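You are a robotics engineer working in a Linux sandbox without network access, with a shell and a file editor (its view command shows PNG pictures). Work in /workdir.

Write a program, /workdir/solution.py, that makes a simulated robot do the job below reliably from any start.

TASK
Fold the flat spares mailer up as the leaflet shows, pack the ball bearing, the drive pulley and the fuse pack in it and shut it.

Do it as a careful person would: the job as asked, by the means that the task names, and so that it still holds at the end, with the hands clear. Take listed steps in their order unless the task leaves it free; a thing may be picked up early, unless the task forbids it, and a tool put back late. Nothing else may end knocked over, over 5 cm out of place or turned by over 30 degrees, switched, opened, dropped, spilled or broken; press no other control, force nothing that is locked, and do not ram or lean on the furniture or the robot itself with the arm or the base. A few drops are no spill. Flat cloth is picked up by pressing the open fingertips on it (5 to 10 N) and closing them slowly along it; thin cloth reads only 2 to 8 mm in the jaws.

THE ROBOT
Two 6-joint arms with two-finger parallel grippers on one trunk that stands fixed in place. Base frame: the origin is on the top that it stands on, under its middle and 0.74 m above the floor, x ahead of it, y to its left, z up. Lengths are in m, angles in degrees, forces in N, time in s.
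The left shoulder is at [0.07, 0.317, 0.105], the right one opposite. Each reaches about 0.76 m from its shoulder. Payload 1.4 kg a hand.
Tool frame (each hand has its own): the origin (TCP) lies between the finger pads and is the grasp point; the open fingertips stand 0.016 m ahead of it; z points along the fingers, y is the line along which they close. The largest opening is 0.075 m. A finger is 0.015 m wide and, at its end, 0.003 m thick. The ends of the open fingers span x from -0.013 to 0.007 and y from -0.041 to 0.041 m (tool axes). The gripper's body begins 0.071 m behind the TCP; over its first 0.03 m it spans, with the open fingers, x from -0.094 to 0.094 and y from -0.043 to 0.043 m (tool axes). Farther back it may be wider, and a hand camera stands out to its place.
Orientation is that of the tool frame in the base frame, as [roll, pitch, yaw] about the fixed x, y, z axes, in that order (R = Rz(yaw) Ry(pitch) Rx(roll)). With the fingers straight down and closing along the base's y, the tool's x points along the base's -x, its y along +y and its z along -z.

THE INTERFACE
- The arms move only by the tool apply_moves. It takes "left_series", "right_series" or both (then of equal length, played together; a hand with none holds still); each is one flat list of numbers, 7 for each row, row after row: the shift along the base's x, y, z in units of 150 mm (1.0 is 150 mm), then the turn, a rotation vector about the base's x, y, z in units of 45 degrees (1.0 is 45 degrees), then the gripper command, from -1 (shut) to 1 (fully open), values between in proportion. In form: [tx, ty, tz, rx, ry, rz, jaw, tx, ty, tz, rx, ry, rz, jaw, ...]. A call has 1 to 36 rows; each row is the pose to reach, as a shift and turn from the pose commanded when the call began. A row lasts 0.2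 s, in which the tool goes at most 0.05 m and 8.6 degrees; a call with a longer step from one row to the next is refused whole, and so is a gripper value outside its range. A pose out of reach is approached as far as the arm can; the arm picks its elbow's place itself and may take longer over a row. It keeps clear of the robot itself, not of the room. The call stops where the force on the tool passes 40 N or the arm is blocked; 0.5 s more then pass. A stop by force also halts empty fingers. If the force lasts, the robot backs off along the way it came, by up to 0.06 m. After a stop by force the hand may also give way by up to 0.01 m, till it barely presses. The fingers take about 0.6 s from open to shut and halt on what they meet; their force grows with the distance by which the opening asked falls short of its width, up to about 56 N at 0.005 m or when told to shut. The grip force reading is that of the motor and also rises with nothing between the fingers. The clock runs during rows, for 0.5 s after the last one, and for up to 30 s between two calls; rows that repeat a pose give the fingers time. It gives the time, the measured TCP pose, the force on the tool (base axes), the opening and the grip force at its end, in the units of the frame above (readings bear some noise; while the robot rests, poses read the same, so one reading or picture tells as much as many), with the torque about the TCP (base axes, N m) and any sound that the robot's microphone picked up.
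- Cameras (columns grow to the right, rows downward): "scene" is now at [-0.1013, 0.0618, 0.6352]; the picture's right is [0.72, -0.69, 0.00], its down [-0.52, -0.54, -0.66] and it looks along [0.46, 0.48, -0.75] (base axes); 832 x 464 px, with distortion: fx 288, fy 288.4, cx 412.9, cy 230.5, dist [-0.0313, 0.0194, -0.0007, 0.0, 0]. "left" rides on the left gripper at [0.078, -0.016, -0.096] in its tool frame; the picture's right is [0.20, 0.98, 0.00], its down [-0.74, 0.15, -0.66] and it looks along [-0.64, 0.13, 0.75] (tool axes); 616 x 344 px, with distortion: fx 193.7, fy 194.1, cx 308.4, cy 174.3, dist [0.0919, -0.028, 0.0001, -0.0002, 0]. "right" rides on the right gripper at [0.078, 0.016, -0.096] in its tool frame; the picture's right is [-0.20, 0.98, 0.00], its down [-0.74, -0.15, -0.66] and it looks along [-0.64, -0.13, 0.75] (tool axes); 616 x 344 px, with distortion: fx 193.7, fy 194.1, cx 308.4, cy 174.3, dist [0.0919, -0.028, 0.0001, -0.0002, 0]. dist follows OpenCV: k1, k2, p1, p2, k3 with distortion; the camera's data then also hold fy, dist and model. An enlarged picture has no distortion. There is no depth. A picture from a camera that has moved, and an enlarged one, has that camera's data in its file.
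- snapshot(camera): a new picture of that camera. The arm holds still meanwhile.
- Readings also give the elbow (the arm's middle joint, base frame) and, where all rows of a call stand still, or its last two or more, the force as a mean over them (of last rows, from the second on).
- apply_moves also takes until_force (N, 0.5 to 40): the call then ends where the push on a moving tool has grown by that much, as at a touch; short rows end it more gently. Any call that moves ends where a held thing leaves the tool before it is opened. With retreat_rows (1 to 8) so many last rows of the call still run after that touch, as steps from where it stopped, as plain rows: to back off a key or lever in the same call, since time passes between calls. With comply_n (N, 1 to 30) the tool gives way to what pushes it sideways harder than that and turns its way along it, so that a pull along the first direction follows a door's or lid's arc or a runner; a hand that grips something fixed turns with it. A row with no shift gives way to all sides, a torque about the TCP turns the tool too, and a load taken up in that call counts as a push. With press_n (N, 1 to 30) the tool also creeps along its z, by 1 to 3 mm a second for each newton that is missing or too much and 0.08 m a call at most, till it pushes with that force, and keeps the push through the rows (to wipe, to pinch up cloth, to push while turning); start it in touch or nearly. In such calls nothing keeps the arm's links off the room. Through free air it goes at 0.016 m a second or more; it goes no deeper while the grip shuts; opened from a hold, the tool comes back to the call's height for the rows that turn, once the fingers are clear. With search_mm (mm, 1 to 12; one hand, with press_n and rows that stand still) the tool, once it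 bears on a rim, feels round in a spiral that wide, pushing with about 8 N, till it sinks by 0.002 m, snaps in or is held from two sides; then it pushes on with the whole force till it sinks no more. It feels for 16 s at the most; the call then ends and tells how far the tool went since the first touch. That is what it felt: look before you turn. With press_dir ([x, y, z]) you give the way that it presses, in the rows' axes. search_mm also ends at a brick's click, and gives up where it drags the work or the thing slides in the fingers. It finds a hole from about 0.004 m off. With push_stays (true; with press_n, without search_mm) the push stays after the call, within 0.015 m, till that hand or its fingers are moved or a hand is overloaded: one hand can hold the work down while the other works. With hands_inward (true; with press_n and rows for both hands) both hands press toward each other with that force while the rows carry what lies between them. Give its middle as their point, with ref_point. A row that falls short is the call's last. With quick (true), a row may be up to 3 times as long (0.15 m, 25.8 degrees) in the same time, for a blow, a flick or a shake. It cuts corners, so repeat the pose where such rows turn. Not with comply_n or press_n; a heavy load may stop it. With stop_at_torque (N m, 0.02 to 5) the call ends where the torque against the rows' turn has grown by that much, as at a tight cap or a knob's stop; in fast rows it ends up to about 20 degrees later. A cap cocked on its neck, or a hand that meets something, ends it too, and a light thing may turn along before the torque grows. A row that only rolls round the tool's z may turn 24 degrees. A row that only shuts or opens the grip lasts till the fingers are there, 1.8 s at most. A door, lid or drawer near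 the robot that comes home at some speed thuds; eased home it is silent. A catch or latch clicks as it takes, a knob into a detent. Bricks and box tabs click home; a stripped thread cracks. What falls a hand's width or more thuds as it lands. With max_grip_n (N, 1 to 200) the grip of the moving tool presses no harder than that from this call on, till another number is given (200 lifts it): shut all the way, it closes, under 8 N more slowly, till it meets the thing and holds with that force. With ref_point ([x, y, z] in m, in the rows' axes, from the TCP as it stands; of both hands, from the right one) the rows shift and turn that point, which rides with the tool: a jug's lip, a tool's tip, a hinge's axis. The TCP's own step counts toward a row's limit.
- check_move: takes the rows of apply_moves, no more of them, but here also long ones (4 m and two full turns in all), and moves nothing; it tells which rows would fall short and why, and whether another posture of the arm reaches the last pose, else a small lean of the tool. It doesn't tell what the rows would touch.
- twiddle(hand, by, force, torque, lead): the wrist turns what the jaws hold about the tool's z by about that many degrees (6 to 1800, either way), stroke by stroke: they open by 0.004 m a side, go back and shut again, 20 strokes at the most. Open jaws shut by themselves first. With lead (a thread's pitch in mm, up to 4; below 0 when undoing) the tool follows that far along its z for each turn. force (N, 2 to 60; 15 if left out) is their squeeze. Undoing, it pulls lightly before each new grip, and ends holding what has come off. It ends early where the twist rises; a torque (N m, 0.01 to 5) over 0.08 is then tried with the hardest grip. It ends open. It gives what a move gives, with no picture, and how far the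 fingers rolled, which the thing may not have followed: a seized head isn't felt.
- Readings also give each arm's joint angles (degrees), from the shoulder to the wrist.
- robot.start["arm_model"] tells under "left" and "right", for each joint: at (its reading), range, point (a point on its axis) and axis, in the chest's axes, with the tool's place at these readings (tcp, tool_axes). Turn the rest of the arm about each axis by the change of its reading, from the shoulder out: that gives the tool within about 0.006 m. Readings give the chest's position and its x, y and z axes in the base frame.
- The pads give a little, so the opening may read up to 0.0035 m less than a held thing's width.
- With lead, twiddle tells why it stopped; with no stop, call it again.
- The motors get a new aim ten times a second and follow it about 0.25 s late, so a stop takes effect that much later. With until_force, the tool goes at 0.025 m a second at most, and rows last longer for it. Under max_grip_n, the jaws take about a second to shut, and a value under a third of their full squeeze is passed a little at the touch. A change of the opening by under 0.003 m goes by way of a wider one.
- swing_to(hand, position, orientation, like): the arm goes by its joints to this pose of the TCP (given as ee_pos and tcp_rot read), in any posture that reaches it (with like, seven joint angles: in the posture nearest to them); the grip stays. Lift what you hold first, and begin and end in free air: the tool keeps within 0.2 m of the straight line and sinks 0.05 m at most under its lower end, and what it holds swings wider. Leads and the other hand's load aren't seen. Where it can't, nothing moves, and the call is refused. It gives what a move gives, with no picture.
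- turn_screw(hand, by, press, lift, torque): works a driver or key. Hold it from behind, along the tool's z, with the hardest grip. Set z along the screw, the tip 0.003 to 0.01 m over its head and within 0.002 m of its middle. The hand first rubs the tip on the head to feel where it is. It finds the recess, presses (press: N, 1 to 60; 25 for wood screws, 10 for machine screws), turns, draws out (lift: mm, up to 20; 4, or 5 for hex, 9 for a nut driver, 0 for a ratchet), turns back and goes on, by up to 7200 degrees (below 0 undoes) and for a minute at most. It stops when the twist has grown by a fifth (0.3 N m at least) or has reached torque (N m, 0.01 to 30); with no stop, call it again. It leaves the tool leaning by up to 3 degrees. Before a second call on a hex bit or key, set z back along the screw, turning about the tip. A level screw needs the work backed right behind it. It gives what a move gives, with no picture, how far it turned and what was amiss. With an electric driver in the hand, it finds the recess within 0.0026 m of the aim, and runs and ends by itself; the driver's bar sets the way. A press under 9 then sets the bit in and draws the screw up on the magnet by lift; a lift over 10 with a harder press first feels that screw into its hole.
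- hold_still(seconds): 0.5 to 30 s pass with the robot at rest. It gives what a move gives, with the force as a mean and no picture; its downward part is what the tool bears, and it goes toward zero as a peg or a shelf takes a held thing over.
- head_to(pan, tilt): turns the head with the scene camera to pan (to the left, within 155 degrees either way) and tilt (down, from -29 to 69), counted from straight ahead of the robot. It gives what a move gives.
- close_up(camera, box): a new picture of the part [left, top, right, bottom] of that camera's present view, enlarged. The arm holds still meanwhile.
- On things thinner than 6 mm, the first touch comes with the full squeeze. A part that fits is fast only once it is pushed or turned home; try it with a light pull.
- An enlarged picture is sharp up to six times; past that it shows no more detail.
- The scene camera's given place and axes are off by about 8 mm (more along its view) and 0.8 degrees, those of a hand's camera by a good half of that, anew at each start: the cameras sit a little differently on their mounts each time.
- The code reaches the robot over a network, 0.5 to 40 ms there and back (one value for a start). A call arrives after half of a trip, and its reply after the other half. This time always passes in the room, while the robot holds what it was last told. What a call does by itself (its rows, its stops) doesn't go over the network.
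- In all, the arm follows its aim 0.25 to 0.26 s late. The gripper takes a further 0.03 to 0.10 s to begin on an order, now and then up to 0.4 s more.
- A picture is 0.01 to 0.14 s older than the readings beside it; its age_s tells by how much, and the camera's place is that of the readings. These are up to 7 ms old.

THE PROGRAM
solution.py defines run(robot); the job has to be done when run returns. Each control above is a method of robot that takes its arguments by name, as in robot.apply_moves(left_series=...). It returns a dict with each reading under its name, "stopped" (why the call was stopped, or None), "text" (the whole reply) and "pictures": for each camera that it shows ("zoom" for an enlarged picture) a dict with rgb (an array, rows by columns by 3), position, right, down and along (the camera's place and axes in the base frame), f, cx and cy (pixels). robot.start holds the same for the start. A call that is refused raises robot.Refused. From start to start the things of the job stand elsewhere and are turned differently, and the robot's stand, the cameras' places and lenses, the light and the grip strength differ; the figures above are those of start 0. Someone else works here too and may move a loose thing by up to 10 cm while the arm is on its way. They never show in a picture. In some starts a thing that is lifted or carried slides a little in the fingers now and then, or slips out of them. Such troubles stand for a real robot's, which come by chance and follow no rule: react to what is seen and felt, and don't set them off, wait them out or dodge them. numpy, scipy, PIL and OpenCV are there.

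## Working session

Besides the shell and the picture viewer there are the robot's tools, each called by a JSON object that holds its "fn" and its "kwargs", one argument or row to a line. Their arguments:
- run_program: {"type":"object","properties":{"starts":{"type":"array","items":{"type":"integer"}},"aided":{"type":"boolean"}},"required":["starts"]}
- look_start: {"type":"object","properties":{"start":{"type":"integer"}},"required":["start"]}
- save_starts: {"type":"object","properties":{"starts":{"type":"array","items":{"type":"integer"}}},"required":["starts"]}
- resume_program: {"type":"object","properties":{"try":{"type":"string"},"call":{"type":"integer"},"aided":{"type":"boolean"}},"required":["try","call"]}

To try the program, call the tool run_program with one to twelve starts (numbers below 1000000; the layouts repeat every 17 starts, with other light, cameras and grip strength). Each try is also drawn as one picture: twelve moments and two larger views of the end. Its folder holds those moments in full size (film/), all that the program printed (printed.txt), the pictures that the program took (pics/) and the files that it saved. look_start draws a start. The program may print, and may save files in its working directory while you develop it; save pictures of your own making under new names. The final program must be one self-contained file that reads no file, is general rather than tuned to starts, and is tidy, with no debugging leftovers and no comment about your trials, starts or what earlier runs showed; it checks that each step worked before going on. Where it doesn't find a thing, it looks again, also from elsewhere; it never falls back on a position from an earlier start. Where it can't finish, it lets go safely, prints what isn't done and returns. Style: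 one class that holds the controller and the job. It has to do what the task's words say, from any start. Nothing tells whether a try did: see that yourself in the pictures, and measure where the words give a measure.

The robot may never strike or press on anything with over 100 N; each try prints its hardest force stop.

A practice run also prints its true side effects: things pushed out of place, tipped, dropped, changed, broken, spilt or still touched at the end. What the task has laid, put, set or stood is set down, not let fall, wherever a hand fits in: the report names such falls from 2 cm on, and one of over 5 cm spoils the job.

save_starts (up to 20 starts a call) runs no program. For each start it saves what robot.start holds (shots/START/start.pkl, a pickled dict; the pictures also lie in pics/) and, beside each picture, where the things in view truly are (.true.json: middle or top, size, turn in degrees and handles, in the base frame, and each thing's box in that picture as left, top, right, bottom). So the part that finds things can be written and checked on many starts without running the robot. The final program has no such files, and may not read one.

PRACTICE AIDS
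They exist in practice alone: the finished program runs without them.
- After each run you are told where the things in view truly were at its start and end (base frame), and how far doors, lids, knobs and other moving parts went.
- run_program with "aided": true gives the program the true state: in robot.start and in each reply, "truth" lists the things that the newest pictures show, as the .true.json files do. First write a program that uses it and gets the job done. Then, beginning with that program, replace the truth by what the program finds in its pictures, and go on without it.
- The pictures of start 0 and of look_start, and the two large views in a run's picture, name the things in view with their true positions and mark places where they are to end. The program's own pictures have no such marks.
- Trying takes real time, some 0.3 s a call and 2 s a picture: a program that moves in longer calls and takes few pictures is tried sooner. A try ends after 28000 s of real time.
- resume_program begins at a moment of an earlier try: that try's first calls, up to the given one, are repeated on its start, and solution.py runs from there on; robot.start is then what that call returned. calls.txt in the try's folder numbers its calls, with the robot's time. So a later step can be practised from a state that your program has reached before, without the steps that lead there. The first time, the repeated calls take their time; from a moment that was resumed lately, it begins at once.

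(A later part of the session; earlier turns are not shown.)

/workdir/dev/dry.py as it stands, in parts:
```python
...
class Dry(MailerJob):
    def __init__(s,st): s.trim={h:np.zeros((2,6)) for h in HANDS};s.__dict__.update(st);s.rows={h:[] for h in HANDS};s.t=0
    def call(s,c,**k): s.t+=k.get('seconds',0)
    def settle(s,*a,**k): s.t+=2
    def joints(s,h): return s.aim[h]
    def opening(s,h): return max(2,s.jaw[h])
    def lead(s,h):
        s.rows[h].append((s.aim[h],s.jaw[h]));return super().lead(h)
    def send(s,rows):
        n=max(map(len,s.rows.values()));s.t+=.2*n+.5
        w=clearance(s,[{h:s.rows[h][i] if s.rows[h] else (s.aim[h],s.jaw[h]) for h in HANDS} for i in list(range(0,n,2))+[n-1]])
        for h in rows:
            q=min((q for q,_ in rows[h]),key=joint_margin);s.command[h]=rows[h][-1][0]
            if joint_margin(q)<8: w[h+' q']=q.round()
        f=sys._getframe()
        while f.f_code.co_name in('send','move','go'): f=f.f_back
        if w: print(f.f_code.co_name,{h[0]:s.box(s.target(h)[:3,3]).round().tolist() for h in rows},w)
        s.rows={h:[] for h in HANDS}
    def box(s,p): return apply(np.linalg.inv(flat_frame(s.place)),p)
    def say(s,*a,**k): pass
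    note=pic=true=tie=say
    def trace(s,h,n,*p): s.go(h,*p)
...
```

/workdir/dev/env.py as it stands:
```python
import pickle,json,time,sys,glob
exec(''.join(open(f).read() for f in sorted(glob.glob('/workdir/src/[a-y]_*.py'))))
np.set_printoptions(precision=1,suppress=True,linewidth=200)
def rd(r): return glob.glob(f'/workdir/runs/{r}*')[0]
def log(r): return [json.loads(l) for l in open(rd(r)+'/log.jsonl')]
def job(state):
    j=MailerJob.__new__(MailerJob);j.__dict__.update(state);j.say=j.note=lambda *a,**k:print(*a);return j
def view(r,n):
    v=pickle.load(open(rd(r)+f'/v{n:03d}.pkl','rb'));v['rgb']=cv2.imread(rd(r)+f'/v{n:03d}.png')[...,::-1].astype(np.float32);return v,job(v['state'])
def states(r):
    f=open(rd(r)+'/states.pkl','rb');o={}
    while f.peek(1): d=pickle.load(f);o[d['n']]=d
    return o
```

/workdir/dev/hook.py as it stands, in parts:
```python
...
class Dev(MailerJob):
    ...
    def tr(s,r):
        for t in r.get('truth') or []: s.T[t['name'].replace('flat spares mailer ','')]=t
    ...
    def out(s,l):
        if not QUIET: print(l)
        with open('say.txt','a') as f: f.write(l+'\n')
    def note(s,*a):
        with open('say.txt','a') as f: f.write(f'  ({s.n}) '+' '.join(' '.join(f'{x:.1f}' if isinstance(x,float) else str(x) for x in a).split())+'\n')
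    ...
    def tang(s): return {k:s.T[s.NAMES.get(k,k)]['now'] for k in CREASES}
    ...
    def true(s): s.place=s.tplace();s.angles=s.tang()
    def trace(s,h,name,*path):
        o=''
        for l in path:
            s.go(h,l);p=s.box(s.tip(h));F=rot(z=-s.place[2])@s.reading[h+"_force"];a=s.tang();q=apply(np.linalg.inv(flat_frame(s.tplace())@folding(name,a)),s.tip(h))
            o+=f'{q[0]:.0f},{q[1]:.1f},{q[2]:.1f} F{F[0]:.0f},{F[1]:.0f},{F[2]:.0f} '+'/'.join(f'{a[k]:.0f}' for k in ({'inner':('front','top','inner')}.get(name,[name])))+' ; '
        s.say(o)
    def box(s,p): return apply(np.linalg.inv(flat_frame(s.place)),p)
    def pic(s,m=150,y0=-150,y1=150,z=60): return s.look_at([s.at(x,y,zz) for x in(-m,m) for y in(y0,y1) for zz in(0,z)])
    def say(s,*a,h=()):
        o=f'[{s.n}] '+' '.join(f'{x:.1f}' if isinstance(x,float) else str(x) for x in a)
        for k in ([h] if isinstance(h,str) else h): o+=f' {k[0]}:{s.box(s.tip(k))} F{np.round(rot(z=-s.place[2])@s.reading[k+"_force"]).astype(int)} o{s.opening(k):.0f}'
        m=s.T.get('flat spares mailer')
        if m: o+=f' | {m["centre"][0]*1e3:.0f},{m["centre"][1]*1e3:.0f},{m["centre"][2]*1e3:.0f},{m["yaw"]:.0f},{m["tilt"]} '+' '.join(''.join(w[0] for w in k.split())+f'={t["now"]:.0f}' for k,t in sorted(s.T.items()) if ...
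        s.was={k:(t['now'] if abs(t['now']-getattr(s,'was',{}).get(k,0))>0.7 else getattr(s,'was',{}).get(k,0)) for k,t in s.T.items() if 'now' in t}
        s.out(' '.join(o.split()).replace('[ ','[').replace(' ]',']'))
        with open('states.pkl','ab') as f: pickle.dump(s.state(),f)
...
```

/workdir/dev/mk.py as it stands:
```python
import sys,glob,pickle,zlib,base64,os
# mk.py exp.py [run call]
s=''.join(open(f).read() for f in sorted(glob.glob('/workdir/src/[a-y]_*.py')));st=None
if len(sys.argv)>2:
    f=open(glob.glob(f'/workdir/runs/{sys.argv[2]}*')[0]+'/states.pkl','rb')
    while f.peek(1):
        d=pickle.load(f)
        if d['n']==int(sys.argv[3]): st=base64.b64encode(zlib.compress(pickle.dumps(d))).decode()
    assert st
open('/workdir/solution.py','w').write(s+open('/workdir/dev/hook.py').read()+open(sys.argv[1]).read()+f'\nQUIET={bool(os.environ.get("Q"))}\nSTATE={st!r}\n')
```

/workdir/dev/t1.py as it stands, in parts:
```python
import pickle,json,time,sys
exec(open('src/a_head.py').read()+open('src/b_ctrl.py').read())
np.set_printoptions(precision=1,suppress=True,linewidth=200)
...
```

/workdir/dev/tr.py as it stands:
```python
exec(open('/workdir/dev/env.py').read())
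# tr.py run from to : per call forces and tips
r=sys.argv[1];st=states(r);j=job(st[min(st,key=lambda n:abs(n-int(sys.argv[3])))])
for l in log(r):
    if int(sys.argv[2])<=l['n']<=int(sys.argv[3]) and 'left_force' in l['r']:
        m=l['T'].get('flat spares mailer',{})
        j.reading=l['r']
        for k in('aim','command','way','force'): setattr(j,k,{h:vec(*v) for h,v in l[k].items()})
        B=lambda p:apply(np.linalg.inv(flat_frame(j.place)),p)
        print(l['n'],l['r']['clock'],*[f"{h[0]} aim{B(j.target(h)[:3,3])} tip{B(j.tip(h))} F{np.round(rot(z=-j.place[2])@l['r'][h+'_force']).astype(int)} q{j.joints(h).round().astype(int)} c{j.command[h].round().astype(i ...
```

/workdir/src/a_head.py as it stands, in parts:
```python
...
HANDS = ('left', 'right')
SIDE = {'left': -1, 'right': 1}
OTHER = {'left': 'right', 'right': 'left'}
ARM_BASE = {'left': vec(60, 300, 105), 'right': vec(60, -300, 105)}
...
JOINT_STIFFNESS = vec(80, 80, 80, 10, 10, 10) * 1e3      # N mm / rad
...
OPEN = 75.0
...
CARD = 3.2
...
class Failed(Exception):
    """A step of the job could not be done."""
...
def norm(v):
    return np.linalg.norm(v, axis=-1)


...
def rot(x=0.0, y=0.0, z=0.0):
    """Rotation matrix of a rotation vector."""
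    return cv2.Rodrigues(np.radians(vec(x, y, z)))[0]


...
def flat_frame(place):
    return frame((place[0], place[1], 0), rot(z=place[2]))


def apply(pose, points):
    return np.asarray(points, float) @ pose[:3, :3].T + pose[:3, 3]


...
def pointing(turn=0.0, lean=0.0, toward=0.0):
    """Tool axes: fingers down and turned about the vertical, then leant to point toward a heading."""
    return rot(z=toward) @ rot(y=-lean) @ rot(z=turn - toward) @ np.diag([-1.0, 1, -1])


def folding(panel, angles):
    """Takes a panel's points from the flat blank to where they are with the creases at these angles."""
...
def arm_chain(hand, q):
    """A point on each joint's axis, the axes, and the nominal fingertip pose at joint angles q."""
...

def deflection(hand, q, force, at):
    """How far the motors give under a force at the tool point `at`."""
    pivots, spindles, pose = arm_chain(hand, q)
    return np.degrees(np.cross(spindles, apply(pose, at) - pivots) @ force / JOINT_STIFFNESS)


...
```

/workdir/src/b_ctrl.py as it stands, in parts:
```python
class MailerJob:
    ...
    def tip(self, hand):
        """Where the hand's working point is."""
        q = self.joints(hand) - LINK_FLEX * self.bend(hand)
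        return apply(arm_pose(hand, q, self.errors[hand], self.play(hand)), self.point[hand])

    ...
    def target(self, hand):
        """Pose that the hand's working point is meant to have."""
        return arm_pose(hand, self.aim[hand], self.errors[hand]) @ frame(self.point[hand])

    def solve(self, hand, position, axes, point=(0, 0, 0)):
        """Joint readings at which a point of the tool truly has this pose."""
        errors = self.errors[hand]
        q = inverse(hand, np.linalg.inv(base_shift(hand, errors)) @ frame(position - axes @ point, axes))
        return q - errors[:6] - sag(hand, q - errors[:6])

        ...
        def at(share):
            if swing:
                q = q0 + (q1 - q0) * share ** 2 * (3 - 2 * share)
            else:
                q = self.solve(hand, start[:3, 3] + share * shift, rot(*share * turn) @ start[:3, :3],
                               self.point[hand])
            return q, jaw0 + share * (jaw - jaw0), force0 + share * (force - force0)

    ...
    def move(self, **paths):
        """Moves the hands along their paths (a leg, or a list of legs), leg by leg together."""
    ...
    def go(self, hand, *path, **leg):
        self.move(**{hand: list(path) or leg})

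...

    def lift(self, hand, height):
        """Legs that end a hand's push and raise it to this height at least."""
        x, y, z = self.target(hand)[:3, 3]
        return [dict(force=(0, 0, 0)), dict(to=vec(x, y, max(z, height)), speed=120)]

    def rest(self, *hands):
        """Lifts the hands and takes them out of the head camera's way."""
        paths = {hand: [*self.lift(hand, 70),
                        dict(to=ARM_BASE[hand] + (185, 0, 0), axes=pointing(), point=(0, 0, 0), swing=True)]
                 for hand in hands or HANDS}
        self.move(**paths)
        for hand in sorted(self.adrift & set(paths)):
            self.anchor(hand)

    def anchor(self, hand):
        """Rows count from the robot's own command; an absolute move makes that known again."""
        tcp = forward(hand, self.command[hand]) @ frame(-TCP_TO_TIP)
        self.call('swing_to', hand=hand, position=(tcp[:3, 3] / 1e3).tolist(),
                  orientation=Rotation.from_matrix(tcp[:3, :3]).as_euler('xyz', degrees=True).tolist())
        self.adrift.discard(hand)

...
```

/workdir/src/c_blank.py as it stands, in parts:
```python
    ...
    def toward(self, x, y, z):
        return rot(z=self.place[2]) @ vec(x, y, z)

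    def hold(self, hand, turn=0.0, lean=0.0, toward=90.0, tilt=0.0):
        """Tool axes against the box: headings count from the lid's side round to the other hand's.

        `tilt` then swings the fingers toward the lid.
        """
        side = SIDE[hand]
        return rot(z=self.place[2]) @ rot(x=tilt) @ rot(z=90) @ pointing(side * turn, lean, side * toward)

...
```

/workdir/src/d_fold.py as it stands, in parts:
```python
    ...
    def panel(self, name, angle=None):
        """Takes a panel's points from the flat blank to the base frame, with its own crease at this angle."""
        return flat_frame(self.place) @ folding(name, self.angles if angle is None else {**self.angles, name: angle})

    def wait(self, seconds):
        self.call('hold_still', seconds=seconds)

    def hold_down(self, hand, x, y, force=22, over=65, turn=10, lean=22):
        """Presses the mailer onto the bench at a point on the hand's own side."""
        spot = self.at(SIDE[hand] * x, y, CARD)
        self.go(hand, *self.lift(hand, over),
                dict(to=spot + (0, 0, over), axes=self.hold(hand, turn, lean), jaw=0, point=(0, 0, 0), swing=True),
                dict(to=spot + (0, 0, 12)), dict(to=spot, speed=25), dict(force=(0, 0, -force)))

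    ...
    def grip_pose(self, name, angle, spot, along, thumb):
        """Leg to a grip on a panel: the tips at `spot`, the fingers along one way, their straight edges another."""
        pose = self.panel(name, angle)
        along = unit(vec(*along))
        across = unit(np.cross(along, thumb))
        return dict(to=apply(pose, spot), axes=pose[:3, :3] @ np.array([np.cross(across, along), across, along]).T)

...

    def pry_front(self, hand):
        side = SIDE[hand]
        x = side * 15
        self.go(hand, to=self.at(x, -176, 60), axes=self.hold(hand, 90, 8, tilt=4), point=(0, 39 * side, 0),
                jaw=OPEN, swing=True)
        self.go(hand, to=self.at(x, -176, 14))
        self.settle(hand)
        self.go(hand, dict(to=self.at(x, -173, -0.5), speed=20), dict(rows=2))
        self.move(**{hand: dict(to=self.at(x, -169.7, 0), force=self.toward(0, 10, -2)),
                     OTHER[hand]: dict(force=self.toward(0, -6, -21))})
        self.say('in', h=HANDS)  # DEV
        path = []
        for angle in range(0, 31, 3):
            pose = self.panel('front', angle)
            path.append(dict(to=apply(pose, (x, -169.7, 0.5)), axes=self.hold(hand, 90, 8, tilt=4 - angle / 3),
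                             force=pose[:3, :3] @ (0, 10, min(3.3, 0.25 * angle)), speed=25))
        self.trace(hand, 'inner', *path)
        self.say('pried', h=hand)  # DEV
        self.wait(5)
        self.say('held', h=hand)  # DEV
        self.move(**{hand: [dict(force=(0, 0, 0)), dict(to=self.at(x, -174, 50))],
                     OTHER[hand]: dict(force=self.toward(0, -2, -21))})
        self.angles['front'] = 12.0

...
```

```bash
cd /workdir && python3 - <<'EOF'
s=open('src/d_fold.py').read()
s=s[:s.index("    def pry_front")]
s+='''    def front_pose(self, wall, roll):
        """Takes the inner wall's points to the base frame, for the front wall's angle and the roll over it."""
        return flat_frame(self.place) @ folding('inner', dict(front=wall, top=roll / 2, inner=roll / 2))

    def pry_front(self, hand):
        side = SIDE[hand]
        x = side * 15
        self.go(hand, to=self.at(x, -176, 60), axes=self.hold(hand, 90, 8, tilt=6), point=(0, 24 * side, 0),
                jaw=45, swing=True)
        self.go(hand, to=self.at(x, -176, 14))
        self.settle(hand)
        self.go(hand, dict(to=self.at(x, -173, -0.5), speed=20), dict(rows=2))
        self.move(**{hand: dict(to=self.at(x, -170, 0), force=self.toward(0, 10, -2)),
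                     OTHER[hand]: dict(force=self.toward(0, -6, -21))})
        self.say('in', h=HANDS)  # DEV
        path = []
        for roll in range(0, 49, 4):
            pose = self.front_pose(min(roll / 2, 8), roll)
            path.append(dict(to=apply(pose, (x, -170, 0.5)), axes=self.hold(hand, 90, 8, tilt=6 - roll / 4),
                             force=pose[:3, :3] @ (0, 11, min(5, 0.17 * roll)), speed=25))
        self.trace(hand, 'inner', *path)
        self.wait(6)
        self.say('held', h=hand)  # DEV
        self.move(**{hand: [dict(force=(0, 0, 0)), dict(to=self.at(x, -174, 50))],
                     OTHER[hand]: dict(force=self.toward(0, -2, -21))})
        self.angles.update(front=2.0, top=10.0, inner=10.0)

    def raise_front(self, hand):
        side = SIDE[hand]
        first, roll = self.angles['front'], self.angles['top'] + self.angles['inner']

        def push(wall, more, gap, force):
            pose = self.front_pose(wall, roll + more)
            return dict(to=apply(pose, (side * 48, -171.2, 0)) + self.toward(0, -gap, -10),
                        axes=self.hold(hand, 90, 20, tilt=5), force=self.panel('front', wall + roll / 2)[:3, :3] @ force)

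        self.go(hand, {**push(first + 12, 0, 14, (0, 0, 0)), 'swing': True}, push(first, 0, 7, (0, 0, 0)))
        self.say('behind', h=hand)  # DEV
        self.trace(hand, 'inner', push(first, 0, 1, (0, 4, 0)),
                *[push(wall, min(wall, 15), 1, (0, max(0, 5 - wall / 8), 3)) for wall in np.linspace(first, 92, 11)])
        self.wait(6)
        self.say('up', h=hand)  # DEV
        self.go(hand, *[push(wall, 0, 1, (0, 0, 0)) for wall in (90, 75, 60, 45)], *self.lift(hand, 100))
        self.angles['front'] = 52.0
'''
open('src/d_fold.py','w').write(s)
s=open('dev/hook.py').read()
s=s.replace("""        o=''
        for l in path:
            s.go(h,l);""","""        o=''
        for l in path:
            try: s.go(h,l)
            except Failed: s.say(o);raise
            """)
open('dev/hook.py','w').write(s)
EOF
cat > dev/x.py <<'EOF'
def main(s):
    h='right'
    s.hold_down(h,20,15,21,over=15,turn=40,lean=30)
    s.pry_front(L);s.say();s.true()
    if s.angles['top']+s.angles['inner']<10: return
    s.raise_front(L);s.say();s.rest();s.pic();s.true();s.say()
EOF
python3 dev/dry.py dev/x.py 035 174; python3 dev/mk.py dev/x.py 035 174
```

```text
pry_front {'l': [-15.0, -176.0, 60.0]} {'lbody-mast': 10, 'lf--mast': 15}
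pry_front {'l': [-15.0, -176.0, 14.0]} {'lbody-mast': 10, 'lf--mast': 15}
pry_front {'l': [-15.0, -173.0, -1.0]} {'lbody-mast': 11, 'lf--mast': 16}
pry_front {'l': [-15.0, -170.0, -0.0], 'r': [20.0, 15.0, 3.0]} {'lbody-mast': 13}
trace {'l': [-15.0, -149.0, 49.0]} {'lbody-mast': 16}
raise_front {'l': [-48.0, -175.0, 11.0]} {'lbody-mast': 16}
rest {'l': [-259.0, -7.0, 105.0], 'r': [340.0, -37.0, 105.0]} {'Lf+-Rbody': 6, 'Lbody-Rbody': 8}
dry time 50
```

{"fn": "resume_program", "kwargs": {
  "try": "035_start4",
  "call": 174,
  "aided": true
}}

```text
start 4: the program ran to its end; ended at 482 s after 23 calls; force stops 0; side effects: kit box is still touched; picture: runs/037_start4/film.png
truly, at the start (base frame, m): flat spares mailer middle [0.258, 0.089, 0.002], turned -12.0 degrees; ball bearing middle [0.223, 0.487, 0.009], turned 112.0 degrees; flat spares mailer inside top [0.258, 0.09, 0.003], turned -12.0 degrees; drive pulley middle [0.384, -0.153, 0.009], turned -179.0 degrees; fuse pack middle [0.193, 0.609, 0.009], turned 1.0 degrees; flat spares mailer right lid wing middle [0.398, 0.248, 0.002], turned to 0.0 degrees (shut 90.0, open 0.0); flat spares mailer lid flap middle [0.312, 0.348, 0.002], turned to 0.0 degrees (shut 90.0, open 0.0); flat spares mailer lid middle [0.295, 0.266, 0.002], turned to -0.0 degrees (shut 90.0, open 0.0); flat spares mailer right back ear middle [0.39, 0.156, 0.002], turned to 0.0 degrees (shut 90.0, open 0.0); flat spares mailer back wall middle [0.277, 0.18, 0.002], turned to -0.0 degrees (shut 90.0, open 0.0); flat spares mailer left lid wing middle [0.193, 0.29, 0.002], turned to 0.0 degrees (shut 90.0, open 0.0); flat spares mailer right side middle [0.371, 0.065, 0.002], turned to 0.0 degrees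 (shut 90.0, open 0.0); flat spares mailer left back ear middle [0.164, 0.203, 0.002], turned to 0.0 degrees (shut 90.0, open 0.0); flat spares mailer right front ear middle [0.352, -0.028, 0.002], turned to -0.0 degrees (shut 90.0, open 0.0); flat spares mailer inner wall middle [0.228, -0.056, 0.002], turned to 0.0 degrees (shut 90.0, open 0.0); flat spares mailer left side middle [0.145, 0.112, 0.002], turned to 0.0 degrees (shut 90.0, open 0.0)
truly, at the end (base frame, m): flat spares mailer middle [0.283, 0.043, 0.001], turned -87.0 degrees; ball bearing middle [0.223, 0.487, 0.009], turned 112.0 degrees; flat spares mailer inside top [0.285, 0.043, 0.003], turned -87.0 degrees; drive pulley middle [0.39, -0.168, 0.009], turned -171.0 degrees; fuse pack middle [0.193, 0.609, 0.009], turned 1.0 degrees; flat spares mailer inner wall middle [0.136, 0.036, 0.002], turned to -0.5 degrees (shut 90.0, open 0.0); flat spares mailer wall top middle [0.163, 0.037, 0.002], turned to -0.6 degrees (shut 90.0, open 0.0); flat spares mailer right side middle [0.288, -0.052, 0.025], turned to 80.2 degrees (shut 90.0, open 0.0); flat spares mailer right back ear middle [0.358, -0.023, 0.03], turned to 77.6 degrees (shut 90.0, open 0.0); flat spares mailer front wall middle [0.19, 0.039, 0.002], turned to 1.0 degrees (shut 90.0, open 0.0); flat spares mailer back wall middle [0.376, 0.048, 0.002], turned to 0.1 degrees (shut 90.0, open 0.0); flat spares mailer right front ear middle [0.22, -0.027, 0.03], turned to 89.7 degrees (shut 90.0, open 0.0); flat spares mailer left front ear middle [0.214, 0.108, 0.032], turned to 89.1 degrees (shut 90.0, open 0.0); flat spares mailer left back ear middle [0.346, 0.117, 0.031], turned to 88.3 degrees (shut 90.0, open 0.0); flat spares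 mailer left side middle [0.278, 0.14, 0.025], turned to 76.7 degrees (shut 90.0, open 0.0); flat spares mailer lid middle [0.464, 0.052, 0.002], turned to -0.2 degrees (shut 90.0, open 0.0)
truly, parts that move: flat spares mailer right lid wing turns from 90 (shut) to 0 (open) degrees: 0 at the start, 0 to 0.1 on the way, 0.1 at the end; flat spares mailer lid flap turns from 90 (shut) to 0 (open) degrees: 0 at the start, 0 to 0 on the way, 0 at the end; flat spares mailer lid turns from 90 (shut) to 0 (open) degrees: -0 at the start, -0.2 to -0 on the way, -0.2 at the end; flat spares mailer right back ear turns from 90 (shut) to 0 (open) degrees: 0 at the start, 0 to 77.6 on the way, 77.6 at the end; flat spares mailer back wall turns from 90 (shut) to 0 (open) degrees: -0 at the start, -0 to 0.1 on the way, 0.1 at the end; flat spares mailer left lid wing turns from 90 (shut) to 0 (open) degrees: 0 at the start, 0 to 0.3 on the way, 0.3 at the end; flat spares mailer right side turns from 90 (shut) to 0 (open) degrees: 0 at the start, 0 to 80.2 on the way, 80.2 at the end; flat spares mailer left back ear turns from 90 (shut) to 0 (open) degrees: 0 at the start, 0 to 88.3 on the way, 88.3 at the end
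[182] in l:[-18.7 -171.4 2.] F[-2 -12 2] o46 r:[18. 12.8 5.7] F[-1 7 25] o0 | 283,43,2,-87,0
[195] -19,-171.2,2.1 F-1,-13,0 0/-0/0 ; -19,-170.6,2.4 F0,-13,-5 2/0/0 ; -19,-171.1,2.3 F-0,-14,-3 3/4/3 ; -20,-171.3,2.1 F1,-12,-3 4/7/6 ; -20,-171.5,1.8 F1,-13,-2 5/10/10 ; -21,-171.6,2.0 F-3,-13,-1 5/12/12 ; -16,-117.5,33.7 F-6,-2,-1 1/-1/-0 ; -15,-112.1,34.1 F-5,-2,-2 1/-1/-0 ; -11,-105.7,36.1 F-5,-2,-2 1/-1/-0 ; -11,-102.8,37.0 F-6,-3,-1 1/-1/-0 ; -11,-101.3,37.3 F-5,-3,-2 1/-1/-0 ; -11,-99.0,38.7 F-5,-3,-2 1/-1/-0 ; -11,-97.3,38.5 F-5,-3,-2 1/-1/-0 ; | 283,43,1,-87,0 fw=1
[196] held l:[-10.6 -96.9 39.8] F[-5 -3 -2] o45 | 283,43,1,-87,0
[197] | 283,43,1,-87,0
[197] end t= 481.9 | 283,43,1,-87,0
```

```bash
cd /workdir
python3 - <<'EOF'
s=open('src/d_fold.py').read()
s=s[:s.index("    def pry_front")]
s+='''    def slip_under(self, hand, y, turn):
        """Lays a finger under the flat panel at y while the other hand lifts that end of the mailer."""
        side, other = SIDE[hand], OTHER[hand]

        def grip(depth):
            return self.grip_pose(other + ' side', 80, (side * (depth - 139.7), -10, CARD / 2), (side, 0, 0), (0, -1, 0))

        raised = dict(to=grip(24)['to'] + (0, 0, 34), axes=rot(*self.toward(7 * np.sign(y), 0, 0)) @ grip(24)['axes'])
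        self.move(**{other: dict(**grip(-25), jaw=50, point=(0, 0, 0), swing=True),
                     hand: dict(to=self.at(side * 112, y, 40), axes=self.hold(hand, turn, 52), jaw=OPEN,
                                point=(0, -39 * side * np.sign(90 - turn), 0), swing=True)})
        self.move(**{other: [grip(24), dict(jaw=0, rows=5), raised], hand: dict(to=self.at(side * 112, y, 6))})
        self.say('lifted', h=HANDS)  # DEV
        self.go(hand, to=self.at(side * 64, y, 5), speed=40)
        self.go(other, {**grip(24), 'speed': 30}, dict(jaw=25, rows=3), grip(-25))
        self.say('down', h=HANDS)  # DEV

    def raise_front(self, hand):
        side = SIDE[hand]
        self.slip_under(hand, -150, 165)
        self.true()  # DEV
        self.hold_down(OTHER[hand], 20, 5, 18, turn=40, lean=30)

        def push(wall, roll, force):
            pose = self.front_pose(wall, roll)
            return dict(to=apply(pose, (side * 64, -150, min(-1, wall / 4 - 15))), force=pose[:3, 2] * force,
                        axes=self.hold(hand, 165 - wall * 5 / 6, 52 - wall / 6))

        self.trace(hand, 'inner', *[push(wall, 15, 3) for wall in range(10, 91, 10)])
        self.wait(6)
        self.say('up', h=hand)  # DEV
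        self.go(hand, *[push(wall, 0, 0) for wall in (75, 60, 45)], *self.lift(hand, 110))
        self.angles['front'] = 52.0
'''
open('src/d_fold.py','w').write(s)
s=open('src/b_ctrl.py').read()
s=s.replace('''        paths = {hand: [*self.lift(hand, 70),
                        dict(to=ARM_BASE[hand] + (185, 0, 0), axes=pointing(), point=(0, 0, 0), swing=True)]
                 for hand in hands or HANDS}
        self.move(**paths)
        for hand in sorted(self.adrift & set(paths)):
            self.anchor(hand)
''','''        for hand in sorted(hands or HANDS, key=lambda hand: -self.target(hand)[2, 3]):
            self.go(hand, *self.lift(hand, 70),
                    dict(to=ARM_BASE[hand] + (185, 0, 0), axes=pointing(), point=(0, 0, 0), swing=True))
            if hand in self.adrift:
                self.anchor(hand)
''')
open('src/b_ctrl.py','w').write(s)
EOF
cat > dev/x.py <<'EOF'
def main(s):
    s.rest();s.raise_front('right');s.say();s.rest('right');s.pic();s.true();s.say()
EOF
python3 dev/dry.py dev/x.py 035 174; python3 dev/mk.py dev/x.py 035 174
```

```text
slip_under {'l': [-96.0, -10.0, 59.0], 'r': [112.0, -150.0, 6.0]} {'right q': array([ 64., -46., 169.,  10.,  23., -91.])}
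dry time 47
```

```bash
cd /workdir && sed -i 's/-150, 165/-144, 165/; s/(side \* 64, -150/(side * 64, -144/; s/side \* 112, y/side * 106, y/g' src/d_fold.py && python3 dev/dry.py dev/x.py 035 174; python3 dev/mk.py dev/x.py 035 174
```

```text
slip_under {'l': [-96.0, -10.0, 59.0], 'r': [106.0, -144.0, 6.0]} {'right q': array([ 63., -42., 168.,   8.,  23., -92.])}
dry time 47
```

{"fn": "resume_program", "kwargs": {
  "try": "035_start4",
  "call": 174,
  "aided": true
}}

```text
start 4: the program ran to its end; ended at 500 s after 20 calls; force stops 0; side effects: kit box is still touched; picture: runs/038_start4/film.png
truly, at the start (base frame, m): flat spares mailer middle [0.258, 0.089, 0.002], turned -12.0 degrees; ball bearing middle [0.223, 0.487, 0.009], turned 112.0 degrees; flat spares mailer inside top [0.258, 0.09, 0.003], turned -12.0 degrees; drive pulley middle [0.384, -0.153, 0.009], turned -179.0 degrees; fuse pack middle [0.193, 0.609, 0.009], turned 1.0 degrees; flat spares mailer right lid wing middle [0.398, 0.248, 0.002], turned to 0.0 degrees (shut 90.0, open 0.0); flat spares mailer lid flap middle [0.312, 0.348, 0.002], turned to 0.0 degrees (shut 90.0, open 0.0); flat spares mailer lid middle [0.295, 0.266, 0.002], turned to -0.0 degrees (shut 90.0, open 0.0); flat spares mailer right back ear middle [0.39, 0.156, 0.002], turned to 0.0 degrees (shut 90.0, open 0.0); flat spares mailer back wall middle [0.277, 0.18, 0.002], turned to -0.0 degrees (shut 90.0, open 0.0); flat spares mailer left lid wing middle [0.193, 0.29, 0.002], turned to 0.0 degrees (shut 90.0, open 0.0); flat spares mailer right side middle [0.371, 0.065, 0.002], turned to 0.0 degrees (shut 90.0, open 0.0); flat spares mailer left back ear middle [0.164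, 0.203, 0.002], turned to 0.0 degrees (shut 90.0, open 0.0); flat spares mailer right front ear middle [0.352, -0.028, 0.002], turned to -0.0 degrees (shut 90.0, open 0.0); flat spares mailer inner wall middle [0.228, -0.056, 0.002], turned to 0.0 degrees (shut 90.0, open 0.0); flat spares mailer left side middle [0.145, 0.112, 0.002], turned to 0.0 degrees (shut 90.0, open 0.0)
truly, at the end (base frame, m): flat spares mailer middle [0.279, 0.047, 0.002], turned -88.0 degrees; ball bearing middle [0.223, 0.487, 0.009], turned 112.0 degrees; flat spares mailer inside top [0.28, 0.047, 0.003], turned -88.0 degrees; drive pulley middle [0.39, -0.168, 0.009], turned -171.0 degrees; fuse pack middle [0.193, 0.609, 0.009], turned 1.0 degrees; flat spares mailer left side middle [0.275, 0.143, 0.025], turned to 77.5 degrees (shut 90.0, open 0.0); flat spares mailer left back ear middle [0.342, 0.12, 0.031], turned to 88.2 degrees (shut 90.0, open 0.0); flat spares mailer left front ear middle [0.21, 0.112, 0.031], turned to 89.3 degrees (shut 90.0, open 0.0); flat spares mailer front wall middle [0.195, 0.043, 0.021], turned to 52.2 degrees (shut 90.0, open 0.0); flat spares mailer back wall middle [0.372, 0.05, 0.002], turned to 0.1 degrees (shut 90.0, open 0.0); flat spares mailer wall top middle [0.178, 0.043, 0.042], turned to 0.9 degrees (shut 90.0, open 0.0); flat spares mailer right front ear middle [0.216, -0.023, 0.03], turned to 90.1 degrees (shut 90.0, open 0.0); flat spares mailer right back ear middle [0.353, -0.02, 0.03], turned to 77.6 degrees (shut 90.0, open 0.0); flat spares mailer right side middle [0.282, -0.049, 0.025], turned to 79.9 degrees (shut 90.0, open 0.0); flat spares mailer inner wall middle [0.162, 0.042, 0.064], turned to 1.1 degrees (shut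 90.0, open 0.0); flat spares mailer lid middle [0.46, 0.054, 0.002], turned to -0.1 degrees (shut 90.0, open 0.0)
truly, parts that move: flat spares mailer right lid wing turns from 90 (shut) to 0 (open) degrees: 0 at the start, 0 to 0.1 on the way, 0.1 at the end; flat spares mailer lid flap turns from 90 (shut) to 0 (open) degrees: 0 at the start, 0 to 0 on the way, 0 at the end; flat spares mailer lid turns from 90 (shut) to 0 (open) degrees: -0 at the start, -0.2 to -0 on the way, -0.1 at the end; flat spares mailer right back ear turns from 90 (shut) to 0 (open) degrees: 0 at the start, 0 to 77.6 on the way, 77.6 at the end; flat spares mailer back wall turns from 90 (shut) to 0 (open) degrees: -0 at the start, -0 to 0.4 on the way, 0.1 at the end; flat spares mailer left lid wing turns from 90 (shut) to 0 (open) degrees: 0 at the start, 0 to 0.3 on the way, 0.3 at the end; flat spares mailer right side turns from 90 (shut) to 0 (open) degrees: 0 at the start, 0 to 80.2 on the way, 79.9 at the end; flat spares mailer left back ear turns from 90 (shut) to 0 (open) degrees: 0 at the start, 0 to 88.3 on the way, 88.2 at the end
[178] lifted l:[-94.4 -5.6 57.5] F[-2 -7 -2] o2 r:[106.5 -144.2 4.] F[2 2 4] o72 | 287,42,25,-88,7 ls=75
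[180] down l:[-103.5 -8.1 72.8] F[1 -1 -3] o25 r:[65.9 -144.4 1.7] F[6 0 -2] o75 | 279,47,13,-87,4 fw=2 ls=78 wt=1
[190] 72,-136.1,-18.1 F8,-2,-4 13/6/5 ; 72,-133.0,-16.9 F6,-5,-6 25/7/5 ; 72,-130.8,-15.4 F5,-5,-5 38/6/4 ; 70,-131.5,-13.1 F5,-6,-5 52/6/4 ; 65,-134.8,-10.5 F4,-6,-4 65/5/4 ; 62,-138.9,-7.3 F3,-7,-4 75/5/4 ; 62,-140.6,-6.0 F3,-7,-3 82/5/4 ; 62,-141.3,-5.5 F2,-8,-4 91/5/4 ; 61,-142.1,-3.5 F1,-10,-4 93/6/4 ; | 278,47,2,-88,0 fw=93 iw=4 lfe=102 rfe=106 wt=6
[191] up r:[61.1 -68. 75.4] F[3 -9 -4] o75 | 279,47,2,-88,0
[192] | 279,47,2,-88,0 fw=90 lfe=91 rfe=91 wt=4
[194] | 279,47,2,-88,0 fw=52 iw=1 lfe=89 wt=1
[194] end t= 500.3 | 279,47,2,-88,0
```

```bash
cd /workdir && cat >> src/d_fold.py <<'EOF'

    def roll_front(self, hand):
        """Sweeps the inner wall over the ears with the far finger and squeezes its tabs home."""
        x = SIDE[hand] * 45

        def behind(wall, gap):
            edge = apply(self.front_pose(wall, 0), (x, -171.2, 0))
            return dict(to=edge + self.toward(0, -8 - gap, -13), axes=self.hold(hand, 90, 25, tilt=12))

        def sweep(roll):
            pose = folding('inner', dict(front=90, top=roll / 2, inner=roll / 2))
            _, y, z = apply(pose, (x, -158, -1))
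            outside = -71 - np.interp(roll, (110, 150), (8, 0))
            return dict(to=self.at(x, (y - 1 + outside) / 2, z), jaw=y - 1 - outside, speed=30,
                        axes=self.hold(hand, 90, 25, tilt=max(0, 12 - roll / 5)),
                        force=self.toward(*pose[:3, 2]) * np.interp(roll, (0, 20, 60, 120, 150), (3, 7, 7, 4, 0)))

        first = self.angles['front']
        self.go(hand, dict(behind(first, 12), to=behind(first, 12)['to'] + (0, 0, 40), jaw=6, point=(0, 0, 0), swing=True),
                behind(first, 12), *[behind(wall, 0) for wall in np.linspace(first, 85, 4)])
        self.trace(hand, 'inner', *map(sweep, range(0, 181, 15)))
        self.go(hand, jaw=0, rows=5)
        self.say('squeezed', h=hand)  # DEV
        self.wait(5)
        self.go(hand, dict(jaw=30, rows=3), *self.lift(hand, 80))
EOF
cat > dev/x.py <<'EOF'
def main(s):
    s.roll_front('right');s.say();s.rest();s.pic();s.true();s.say()
EOF
python3 dev/dry.py dev/x.py 038 194; python3 dev/mk.py dev/x.py 038 194
```

```text
roll_front {'r': [45.0, -88.0, 90.0]} {'rbody-mast': -9, 'rarm-mast': 4}
dry time 29
```

{"fn": "resume_program", "kwargs": {
  "try": "038_start4",
  "call": 194,
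  "aided": true
}}

```text
start 4: the program ran to its end; ended at 520 s after 14 calls; force stops 1, the hardest at 40 N; side effects: kit box is still touched; kit box inner is still touched; picture: runs/039_start4/film.png
truly, at the start (base frame, m): flat spares mailer middle [0.258, 0.089, 0.002], turned -12.0 degrees; ball bearing middle [0.223, 0.487, 0.009], turned 112.0 degrees; flat spares mailer inside top [0.258, 0.09, 0.003], turned -12.0 degrees; drive pulley middle [0.384, -0.153, 0.009], turned -179.0 degrees; fuse pack middle [0.193, 0.609, 0.009], turned 1.0 degrees; flat spares mailer right lid wing middle [0.398, 0.248, 0.002], turned to 0.0 degrees (shut 90.0, open 0.0); flat spares mailer lid flap middle [0.312, 0.348, 0.002], turned to 0.0 degrees (shut 90.0, open 0.0); flat spares mailer lid middle [0.295, 0.266, 0.002], turned to -0.0 degrees (shut 90.0, open 0.0); flat spares mailer right back ear middle [0.39, 0.156, 0.002], turned to 0.0 degrees (shut 90.0, open 0.0); flat spares mailer back wall middle [0.277, 0.18, 0.002], turned to -0.0 degrees (shut 90.0, open 0.0); flat spares mailer left lid wing middle [0.193, 0.29, 0.002], turned to 0.0 degrees (shut 90.0, open 0.0); flat spares mailer right side middle [0.371, 0.065, 0.002], turned to 0.0 degrees (shut 90.0, open 0.0); flat spares mailer left back ear middle [0.164, 0.203, 0.002], turned to 0.0 degrees (shut 90.0, open 0.0); flat spares mailer right front ear middle [0.352, -0.028, 0.002], turned to -0.0 degrees (shut 90.0, open 0.0); flat spares mailer inner wall middle [0.228, -0.056, 0.002], turned to 0.0 degrees (shut 90.0, open 0.0); flat spares mailer left side middle [0.145, 0.112, 0.002], turned to 0.0 degrees (shut 90.0, open 0.0)
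truly, at the end (base frame, m): flat spares mailer middle [0.279, 0.047, 0.002], turned -88.0 degrees; ball bearing middle [0.223, 0.487, 0.009], turned 112.0 degrees; flat spares mailer inside top [0.281, 0.047, 0.003], turned -88.0 degrees; drive pulley middle [0.39, -0.168, 0.009], turned -171.0 degrees; fuse pack middle [0.193, 0.609, 0.009], turned 1.0 degrees; flat spares mailer wall top middle [0.211, 0.044, 0.05], turned to 87.3 degrees (shut 90.0, open 0.0); flat spares mailer inner wall middle [0.238, 0.045, 0.051], turned to 5.1 degrees (shut 90.0, open 0.0); flat spares mailer right front ear middle [0.22, -0.019, 0.026], turned to 97.5 degrees (shut 90.0, open 0.0); flat spares mailer front wall middle [0.209, 0.044, 0.026], turned to 86.2 degrees (shut 90.0, open 0.0); flat spares mailer left side middle [0.275, 0.139, 0.026], turned to 88.2 degrees (shut 90.0, open 0.0); flat spares mailer left front ear middle [0.214, 0.107, 0.026], turned to 95.6 degrees (shut 90.0, open 0.0); flat spares mailer left back ear middle [0.343, 0.115, 0.026], turned to 88.2 degrees (shut 90.0, open 0.0); flat spares mailer right side middle [0.283, -0.045, 0.026], turned to 88.1 degrees (shut 90.0, open 0.0); flat spares mailer back wall middle [0.373, 0.051, 0.002], turned to 0.1 degrees (shut 90.0, open 0.0); flat spares mailer right back ear middle [0.354, -0.016, 0.026], turned to 77.6 degrees (shut 90.0, open 0.0); flat spares mailer lid middle [0.46, 0.055, 0.001], turned to -0.3 degrees (shut 90.0, open 0.0)
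truly, parts that move: flat spares mailer right lid wing turns from 90 (shut) to 0 (open) degrees: 0 at the start, 0 to 0.1 on the way, 0.1 at the end; flat spares mailer lid flap turns from 90 (shut) to 0 (open) degrees: 0 at the start, 0 to 0 on the way, 0 at the end; flat spares mailer lid turns from 90 (shut) to 0 (open) degrees: -0 at the start, -0.3 to -0 on the way, -0.3 at the end; flat spares mailer right back ear turns from 90 (shut) to 0 (open) degrees: 0 at the start, 0 to 77.6 on the way, 77.6 at the end; flat spares mailer back wall turns from 90 (shut) to 0 (open) degrees: -0 at the start, -0 to 0.4 on the way, 0.1 at the end; flat spares mailer left lid wing turns from 90 (shut) to 0 (open) degrees: 0 at the start, 0 to 0.3 on the way, 0.3 at the end; flat spares mailer right side turns from 90 (shut) to 0 (open) degrees: 0 at the start, 0 to 89.6 on the way, 88.1 at the end; flat spares mailer left back ear turns from 90 (shut) to 0 (open) degrees: 0 at the start, 0 to 88.3 on the way, 88.2 at the end
  >>208 stopped in row 1 (left hand): the force on the tool passed its limit at 40 N (the readings are from after the stop); the commanded pose is now the measured one
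[208] 46,-157.7,-8.5 F5,-5,-3 90/3/3 ; 46,-154.5,-12.1 F5,-8,-4 94/12/10 ; 45,-155.9,-12.5 F4,-6,-1 95/24/14 ; 45,-154.4,-14.1 F4,-8,5 95/29/14 ; 44,-149.0,-12.3 F4,-6,4 94/44/14 ; 44,-143.5,-7.8 F-1,-3,7 91/61/14 ; 44,-140.5,-1.8 F0,-0,6 91/74/14 ; 44,-140.1,-0.1 F-0,2,10 91/77/14 ; 43,-138.7,0.3 F1,4,15 89/81/12 ; 40,-134.1,0.6 F3,3,17 91/83/10 ; 33,-129.9,1.1 F2,1,18 91/84/11 ; 29,-126.3,1.2 F3,0,17 91/86/10 ; | 279,47,2,-88,0 fw=86 iw=5 lfe=96 ls=88 rfe=98 rs=88 wt=87
[208] FAILED stopped in row 1 (left hand): the force on the tool passed its limit at 40 N (the readings are from after the stop); the commanded pose is now the mea l:[-19.1 -1.4 6.4] F[0 1 2] o0 r:[26. -64.1 53.8] F[2 0 4] o10 | 279,47,2,-88,0
FAILED 208 stopped in row 1 (left hand): the force on the tool passed its limit at 40 N (the readings are from 
[208] end t= 520.2 | 279,47,2,-88,0
```

```bash
cd /workdir && python3 - <<'EOF'
s=open('src/a_head.py').read()
s=s.replace('''def deflection(hand, q, force, at):
    """How far the motors give under a force at the tool point `at`."""
    pivots, spindles, pose = arm_chain(hand, q)
    return np.degrees(np.cross(spindles, apply(pose, at) - pivots) @ force / JOINT_STIFFNESS)
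''','''def levers(hand, q, at):
    """How the tool point `at` moves for a radian of each joint."""
    pivots, spindles, pose = arm_chain(hand, q)
    return np.cross(spindles, apply(pose, at) - pivots)


def deflection(hand, q, force, at):
    """How far the motors give under a force at the tool point `at`."""
    return np.degrees(levers(hand, q, at) @ force / JOINT_STIFFNESS)
''')
open('src/a_head.py','w').write(s)
s=open('src/b_ctrl.py').read()
s=s.replace('''    def lift(self, hand, height):''','''    def follow(self, hand, path, most=10.0, within=4.0):
        """Pushes along a path, adding up to `most` newtons where the hand lags. False if it is blocked."""
        extra = np.zeros(3)
        for leg in path:
            for _ in range(5):
                self.go(hand, {**leg, 'force': leg.get('force', 0) + extra})
                miss = leg['to'] - self.tip(hand)
                self.track(hand, miss, extra)  # DEV
                arms = levers(hand, self.aim[hand], self.point[hand])
                extra += 0.7 * np.linalg.solve(arms.T / JOINT_STIFFNESS @ arms + 0.5 * np.eye(3), miss)
                extra *= min(1, most / norm(extra))
                if norm(miss) < within:
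                    break
            if norm(miss) > 2.5 * within:
                return False
        return True

    def lift(self, hand, height):''')
open('src/b_ctrl.py','w').write(s)
s=open('src/d_fold.py').read()
s=s.replace("        self.trace(hand, 'inner', *map(sweep, range(0, 181, 15)))\n","""        if not self.follow(hand, [sweep(roll) for roll in range(0, 166, 15)]):
            raise Failed('blocked')
""").replace("(0, 20, 60, 120, 150), (3, 7, 7, 4, 0)","(0, 20, 120, 165), (3, 6, 7, 0)").replace("(x, -158, -1)","(x, -160, -1)")
s=s.replace("self.toward(0, -8 - gap, -13), axes=self.hold(hand, 90, 25, tilt=12))","self.toward(0, -8 - gap, -13), axes=self.hold(hand, 90, 25))").replace(", tilt=max(0, 12 - roll / 5))",")")
open('src/d_fold.py','w').write(s)
s=open('dev/hook.py').read()
s=s.replace("    def box(s,p)",'''    WATCH=()
    def track(s,h,miss,extra):
        I=lambda v:','.join(f'{x:.0f}' for x in rot(z=-s.place[2])@v)
        o=f'{s.n}: e{I(miss)} F{I(s.force[h])} '+('/'.join(f'{s.tang()[k]:.0f}' for k in s.WATCH) if s.T else '')
        s.out(o) if s.WATCH else s.note(o)
    def box(s,p)''')
open('dev/hook.py','w').write(s)
EOF
sed -i 's/note=pic=true=tie=say/note=pic=true=tie=track=say/; s/    def opening(s,h)/    def tip(s,h): return s.target(h)[:3,3]+.01\n&/' dev/dry.py
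cat > dev/x.py <<'EOF'
def main(s):
    s.WATCH=('front','top','inner','left front ear','right front ear')
    s.roll_front('right');s.say();s.rest();s.pic();s.true();s.say()
EOF
python3 dev/dry.py dev/x.py 038 194; python3 dev/mk.py dev/x.py 038 194
```

```text
roll_front {'r': [45.0, -88.0, 90.0]} {'rbody-mast': 17}
dry time 34
```

{"fn": "resume_program", "kwargs": {
  "try": "038_start4",
  "call": 194,
  "aided": true
}}

```text
start 4: the program ran to its end; ended at 522 s after 19 calls; force stops 0; side effects: kit box is still touched; kit box inner is still touched; picture: runs/040_start4/film.png
truly, at the start (base frame, m): flat spares mailer middle [0.258, 0.089, 0.002], turned -12.0 degrees; ball bearing middle [0.223, 0.487, 0.009], turned 112.0 degrees; flat spares mailer inside top [0.258, 0.09, 0.003], turned -12.0 degrees; drive pulley middle [0.384, -0.153, 0.009], turned -179.0 degrees; fuse pack middle [0.193, 0.609, 0.009], turned 1.0 degrees; flat spares mailer right lid wing middle [0.398, 0.248, 0.002], turned to 0.0 degrees (shut 90.0, open 0.0); flat spares mailer lid flap middle [0.312, 0.348, 0.002], turned to 0.0 degrees (shut 90.0, open 0.0); flat spares mailer lid middle [0.295, 0.266, 0.002], turned to -0.0 degrees (shut 90.0, open 0.0); flat spares mailer right back ear middle [0.39, 0.156, 0.002], turned to 0.0 degrees (shut 90.0, open 0.0); flat spares mailer back wall middle [0.277, 0.18, 0.002], turned to -0.0 degrees (shut 90.0, open 0.0); flat spares mailer left lid wing middle [0.193, 0.29, 0.002], turned to 0.0 degrees (shut 90.0, open 0.0); flat spares mailer right side middle [0.371, 0.065, 0.002], turned to 0.0 degrees (shut 90.0, open 0.0); flat spares mailer left back ear middle [0.164, 0.203, 0.002],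 turned to 0.0 degrees (shut 90.0, open 0.0); flat spares mailer right front ear middle [0.352, -0.028, 0.002], turned to -0.0 degrees (shut 90.0, open 0.0); flat spares mailer inner wall middle [0.228, -0.056, 0.002], turned to 0.0 degrees (shut 90.0, open 0.0); flat spares mailer left side middle [0.145, 0.112, 0.002], turned to 0.0 degrees (shut 90.0, open 0.0)
truly, at the end (base frame, m): flat spares mailer middle [0.279, 0.047, 0.001], turned -88.0 degrees; ball bearing middle [0.223, 0.487, 0.009], turned 112.0 degrees; flat spares mailer inside top [0.28, 0.047, 0.003], turned -88.0 degrees; drive pulley middle [0.39, -0.168, 0.009], turned -171.0 degrees; fuse pack middle [0.193, 0.609, 0.009], turned 1.0 degrees; flat spares mailer inner wall middle [0.236, 0.045, 0.071], turned to 9.6 degrees (shut 90.0, open 0.0); flat spares mailer wall top middle [0.216, 0.044, 0.052], turned to 32.1 degrees (shut 90.0, open 0.0); flat spares mailer right front ear middle [0.231, -0.028, 0.031], turned to 121.0 degrees (shut 90.0, open 0.0); flat spares mailer left side middle [0.274, 0.145, 0.025], turned to 72.6 degrees (shut 90.0, open 0.0); flat spares mailer left front ear middle [0.22, 0.117, 0.033], turned to 110.2 degrees (shut 90.0, open 0.0); flat spares mailer front wall middle [0.212, 0.044, 0.026], turned to 95.5 degrees (shut 90.0, open 0.0); flat spares mailer left back ear middle [0.342, 0.122, 0.032], turned to 88.2 degrees (shut 90.0, open 0.0); flat spares mailer back wall middle [0.372, 0.051, 0.002], turned to 0.1 degrees (shut 90.0, open 0.0); flat spares mailer right side middle [0.283, -0.05, 0.025], turned to 76.8 degrees (shut 90.0, open 0.0); flat spares mailer right back ear middle [0.353, -0.022, 0.031], turned to 77.6 degrees (shut 90.0, open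 0.0); flat spares mailer lid middle [0.46, 0.054, 0.002], turned to -0.1 degrees (shut 90.0, open 0.0)
truly, parts that move: flat spares mailer right lid wing turns from 90 (shut) to 0 (open) degrees: 0 at the start, 0 to 0 on the way, 0 at the end; flat spares mailer lid flap turns from 90 (shut) to 0 (open) degrees: 0 at the start, 0 to 0 on the way, 0 at the end; flat spares mailer lid turns from 90 (shut) to 0 (open) degrees: -0 at the start, -0.1 to -0 on the way, -0.1 at the end; flat spares mailer right back ear turns from 90 (shut) to 0 (open) degrees: 0 at the start, 0 to 77.6 on the way, 77.6 at the end; flat spares mailer back wall turns from 90 (shut) to 0 (open) degrees: -0 at the start, -0 to 0.1 on the way, 0.1 at the end; flat spares mailer left lid wing turns from 90 (shut) to 0 (open) degrees: 0 at the start, 0 to 0.3 on the way, 0.3 at the end; flat spares mailer right side turns from 90 (shut) to 0 (open) degrees: 0 at the start, 0 to 79.9 on the way, 76.8 at the end; flat spares mailer left back ear turns from 90 (shut) to 0 (open) degrees: 0 at the start, 0 to 88.2 on the way, 88.2 at the end
196: e-1,-4,1 F-0,3,0 91/5/4/91/91
197: e-1,-4,1 F-0,3,0 91/5/4/91/91
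198: e-1,-4,1 F-0,2,0 91/5/4/91/91
199: e-2,-5,0 F-0,2,1 91/5/4/91/91
200: e-1,-4,0 F-1,1,1 90/5/4/91/91
201: e-1,2,-0 F-1,2,-1 92/7/6/98/100
202: e0,1,-1 F-1,3,-2 94/13/11/108/114
203: e2,2,1 F-1,2,-4 95/23/13/116/125
204: e3,7,-3 F-1,1,-5 96/28/14/118/128
205: e4,7,-3 F-0,2,-5 96/28/13/117/127
206: e4,7,-3 F0,3,-6 96/28/13/116/127
207: e4,7,-3 F0,4,-7 96/28/13/115/126
208: e4,7,-3 F1,5,-7 96/29/12/114/125
209: e4,11,-11 F1,4,-9 96/30/11/114/125
210: e4,11,-11 F1,6,-12 96/31/10/113/123
211: e4,11,-10 F0,7,-15 96/32/10/111/122
212: e4,11,-9 F0,7,-15 96/32/10/110/121
213: e4,11,-9 F-0,7,-15 96/32/10/110/121
[213] FAILED blocked l:[-19.8 0. 4.9] F[-1 2 24] o0 r:[41.1 -66.7 75.8] F[0 -10 23] o46 | 279,47,1,-88,0 fw=96 iw=10 lfe=110 ls=73 rfe=121 rs=77 wt=32
FAILED 213 blocked
[213] end t= 521.7 | 279,47,1,-88,0
```

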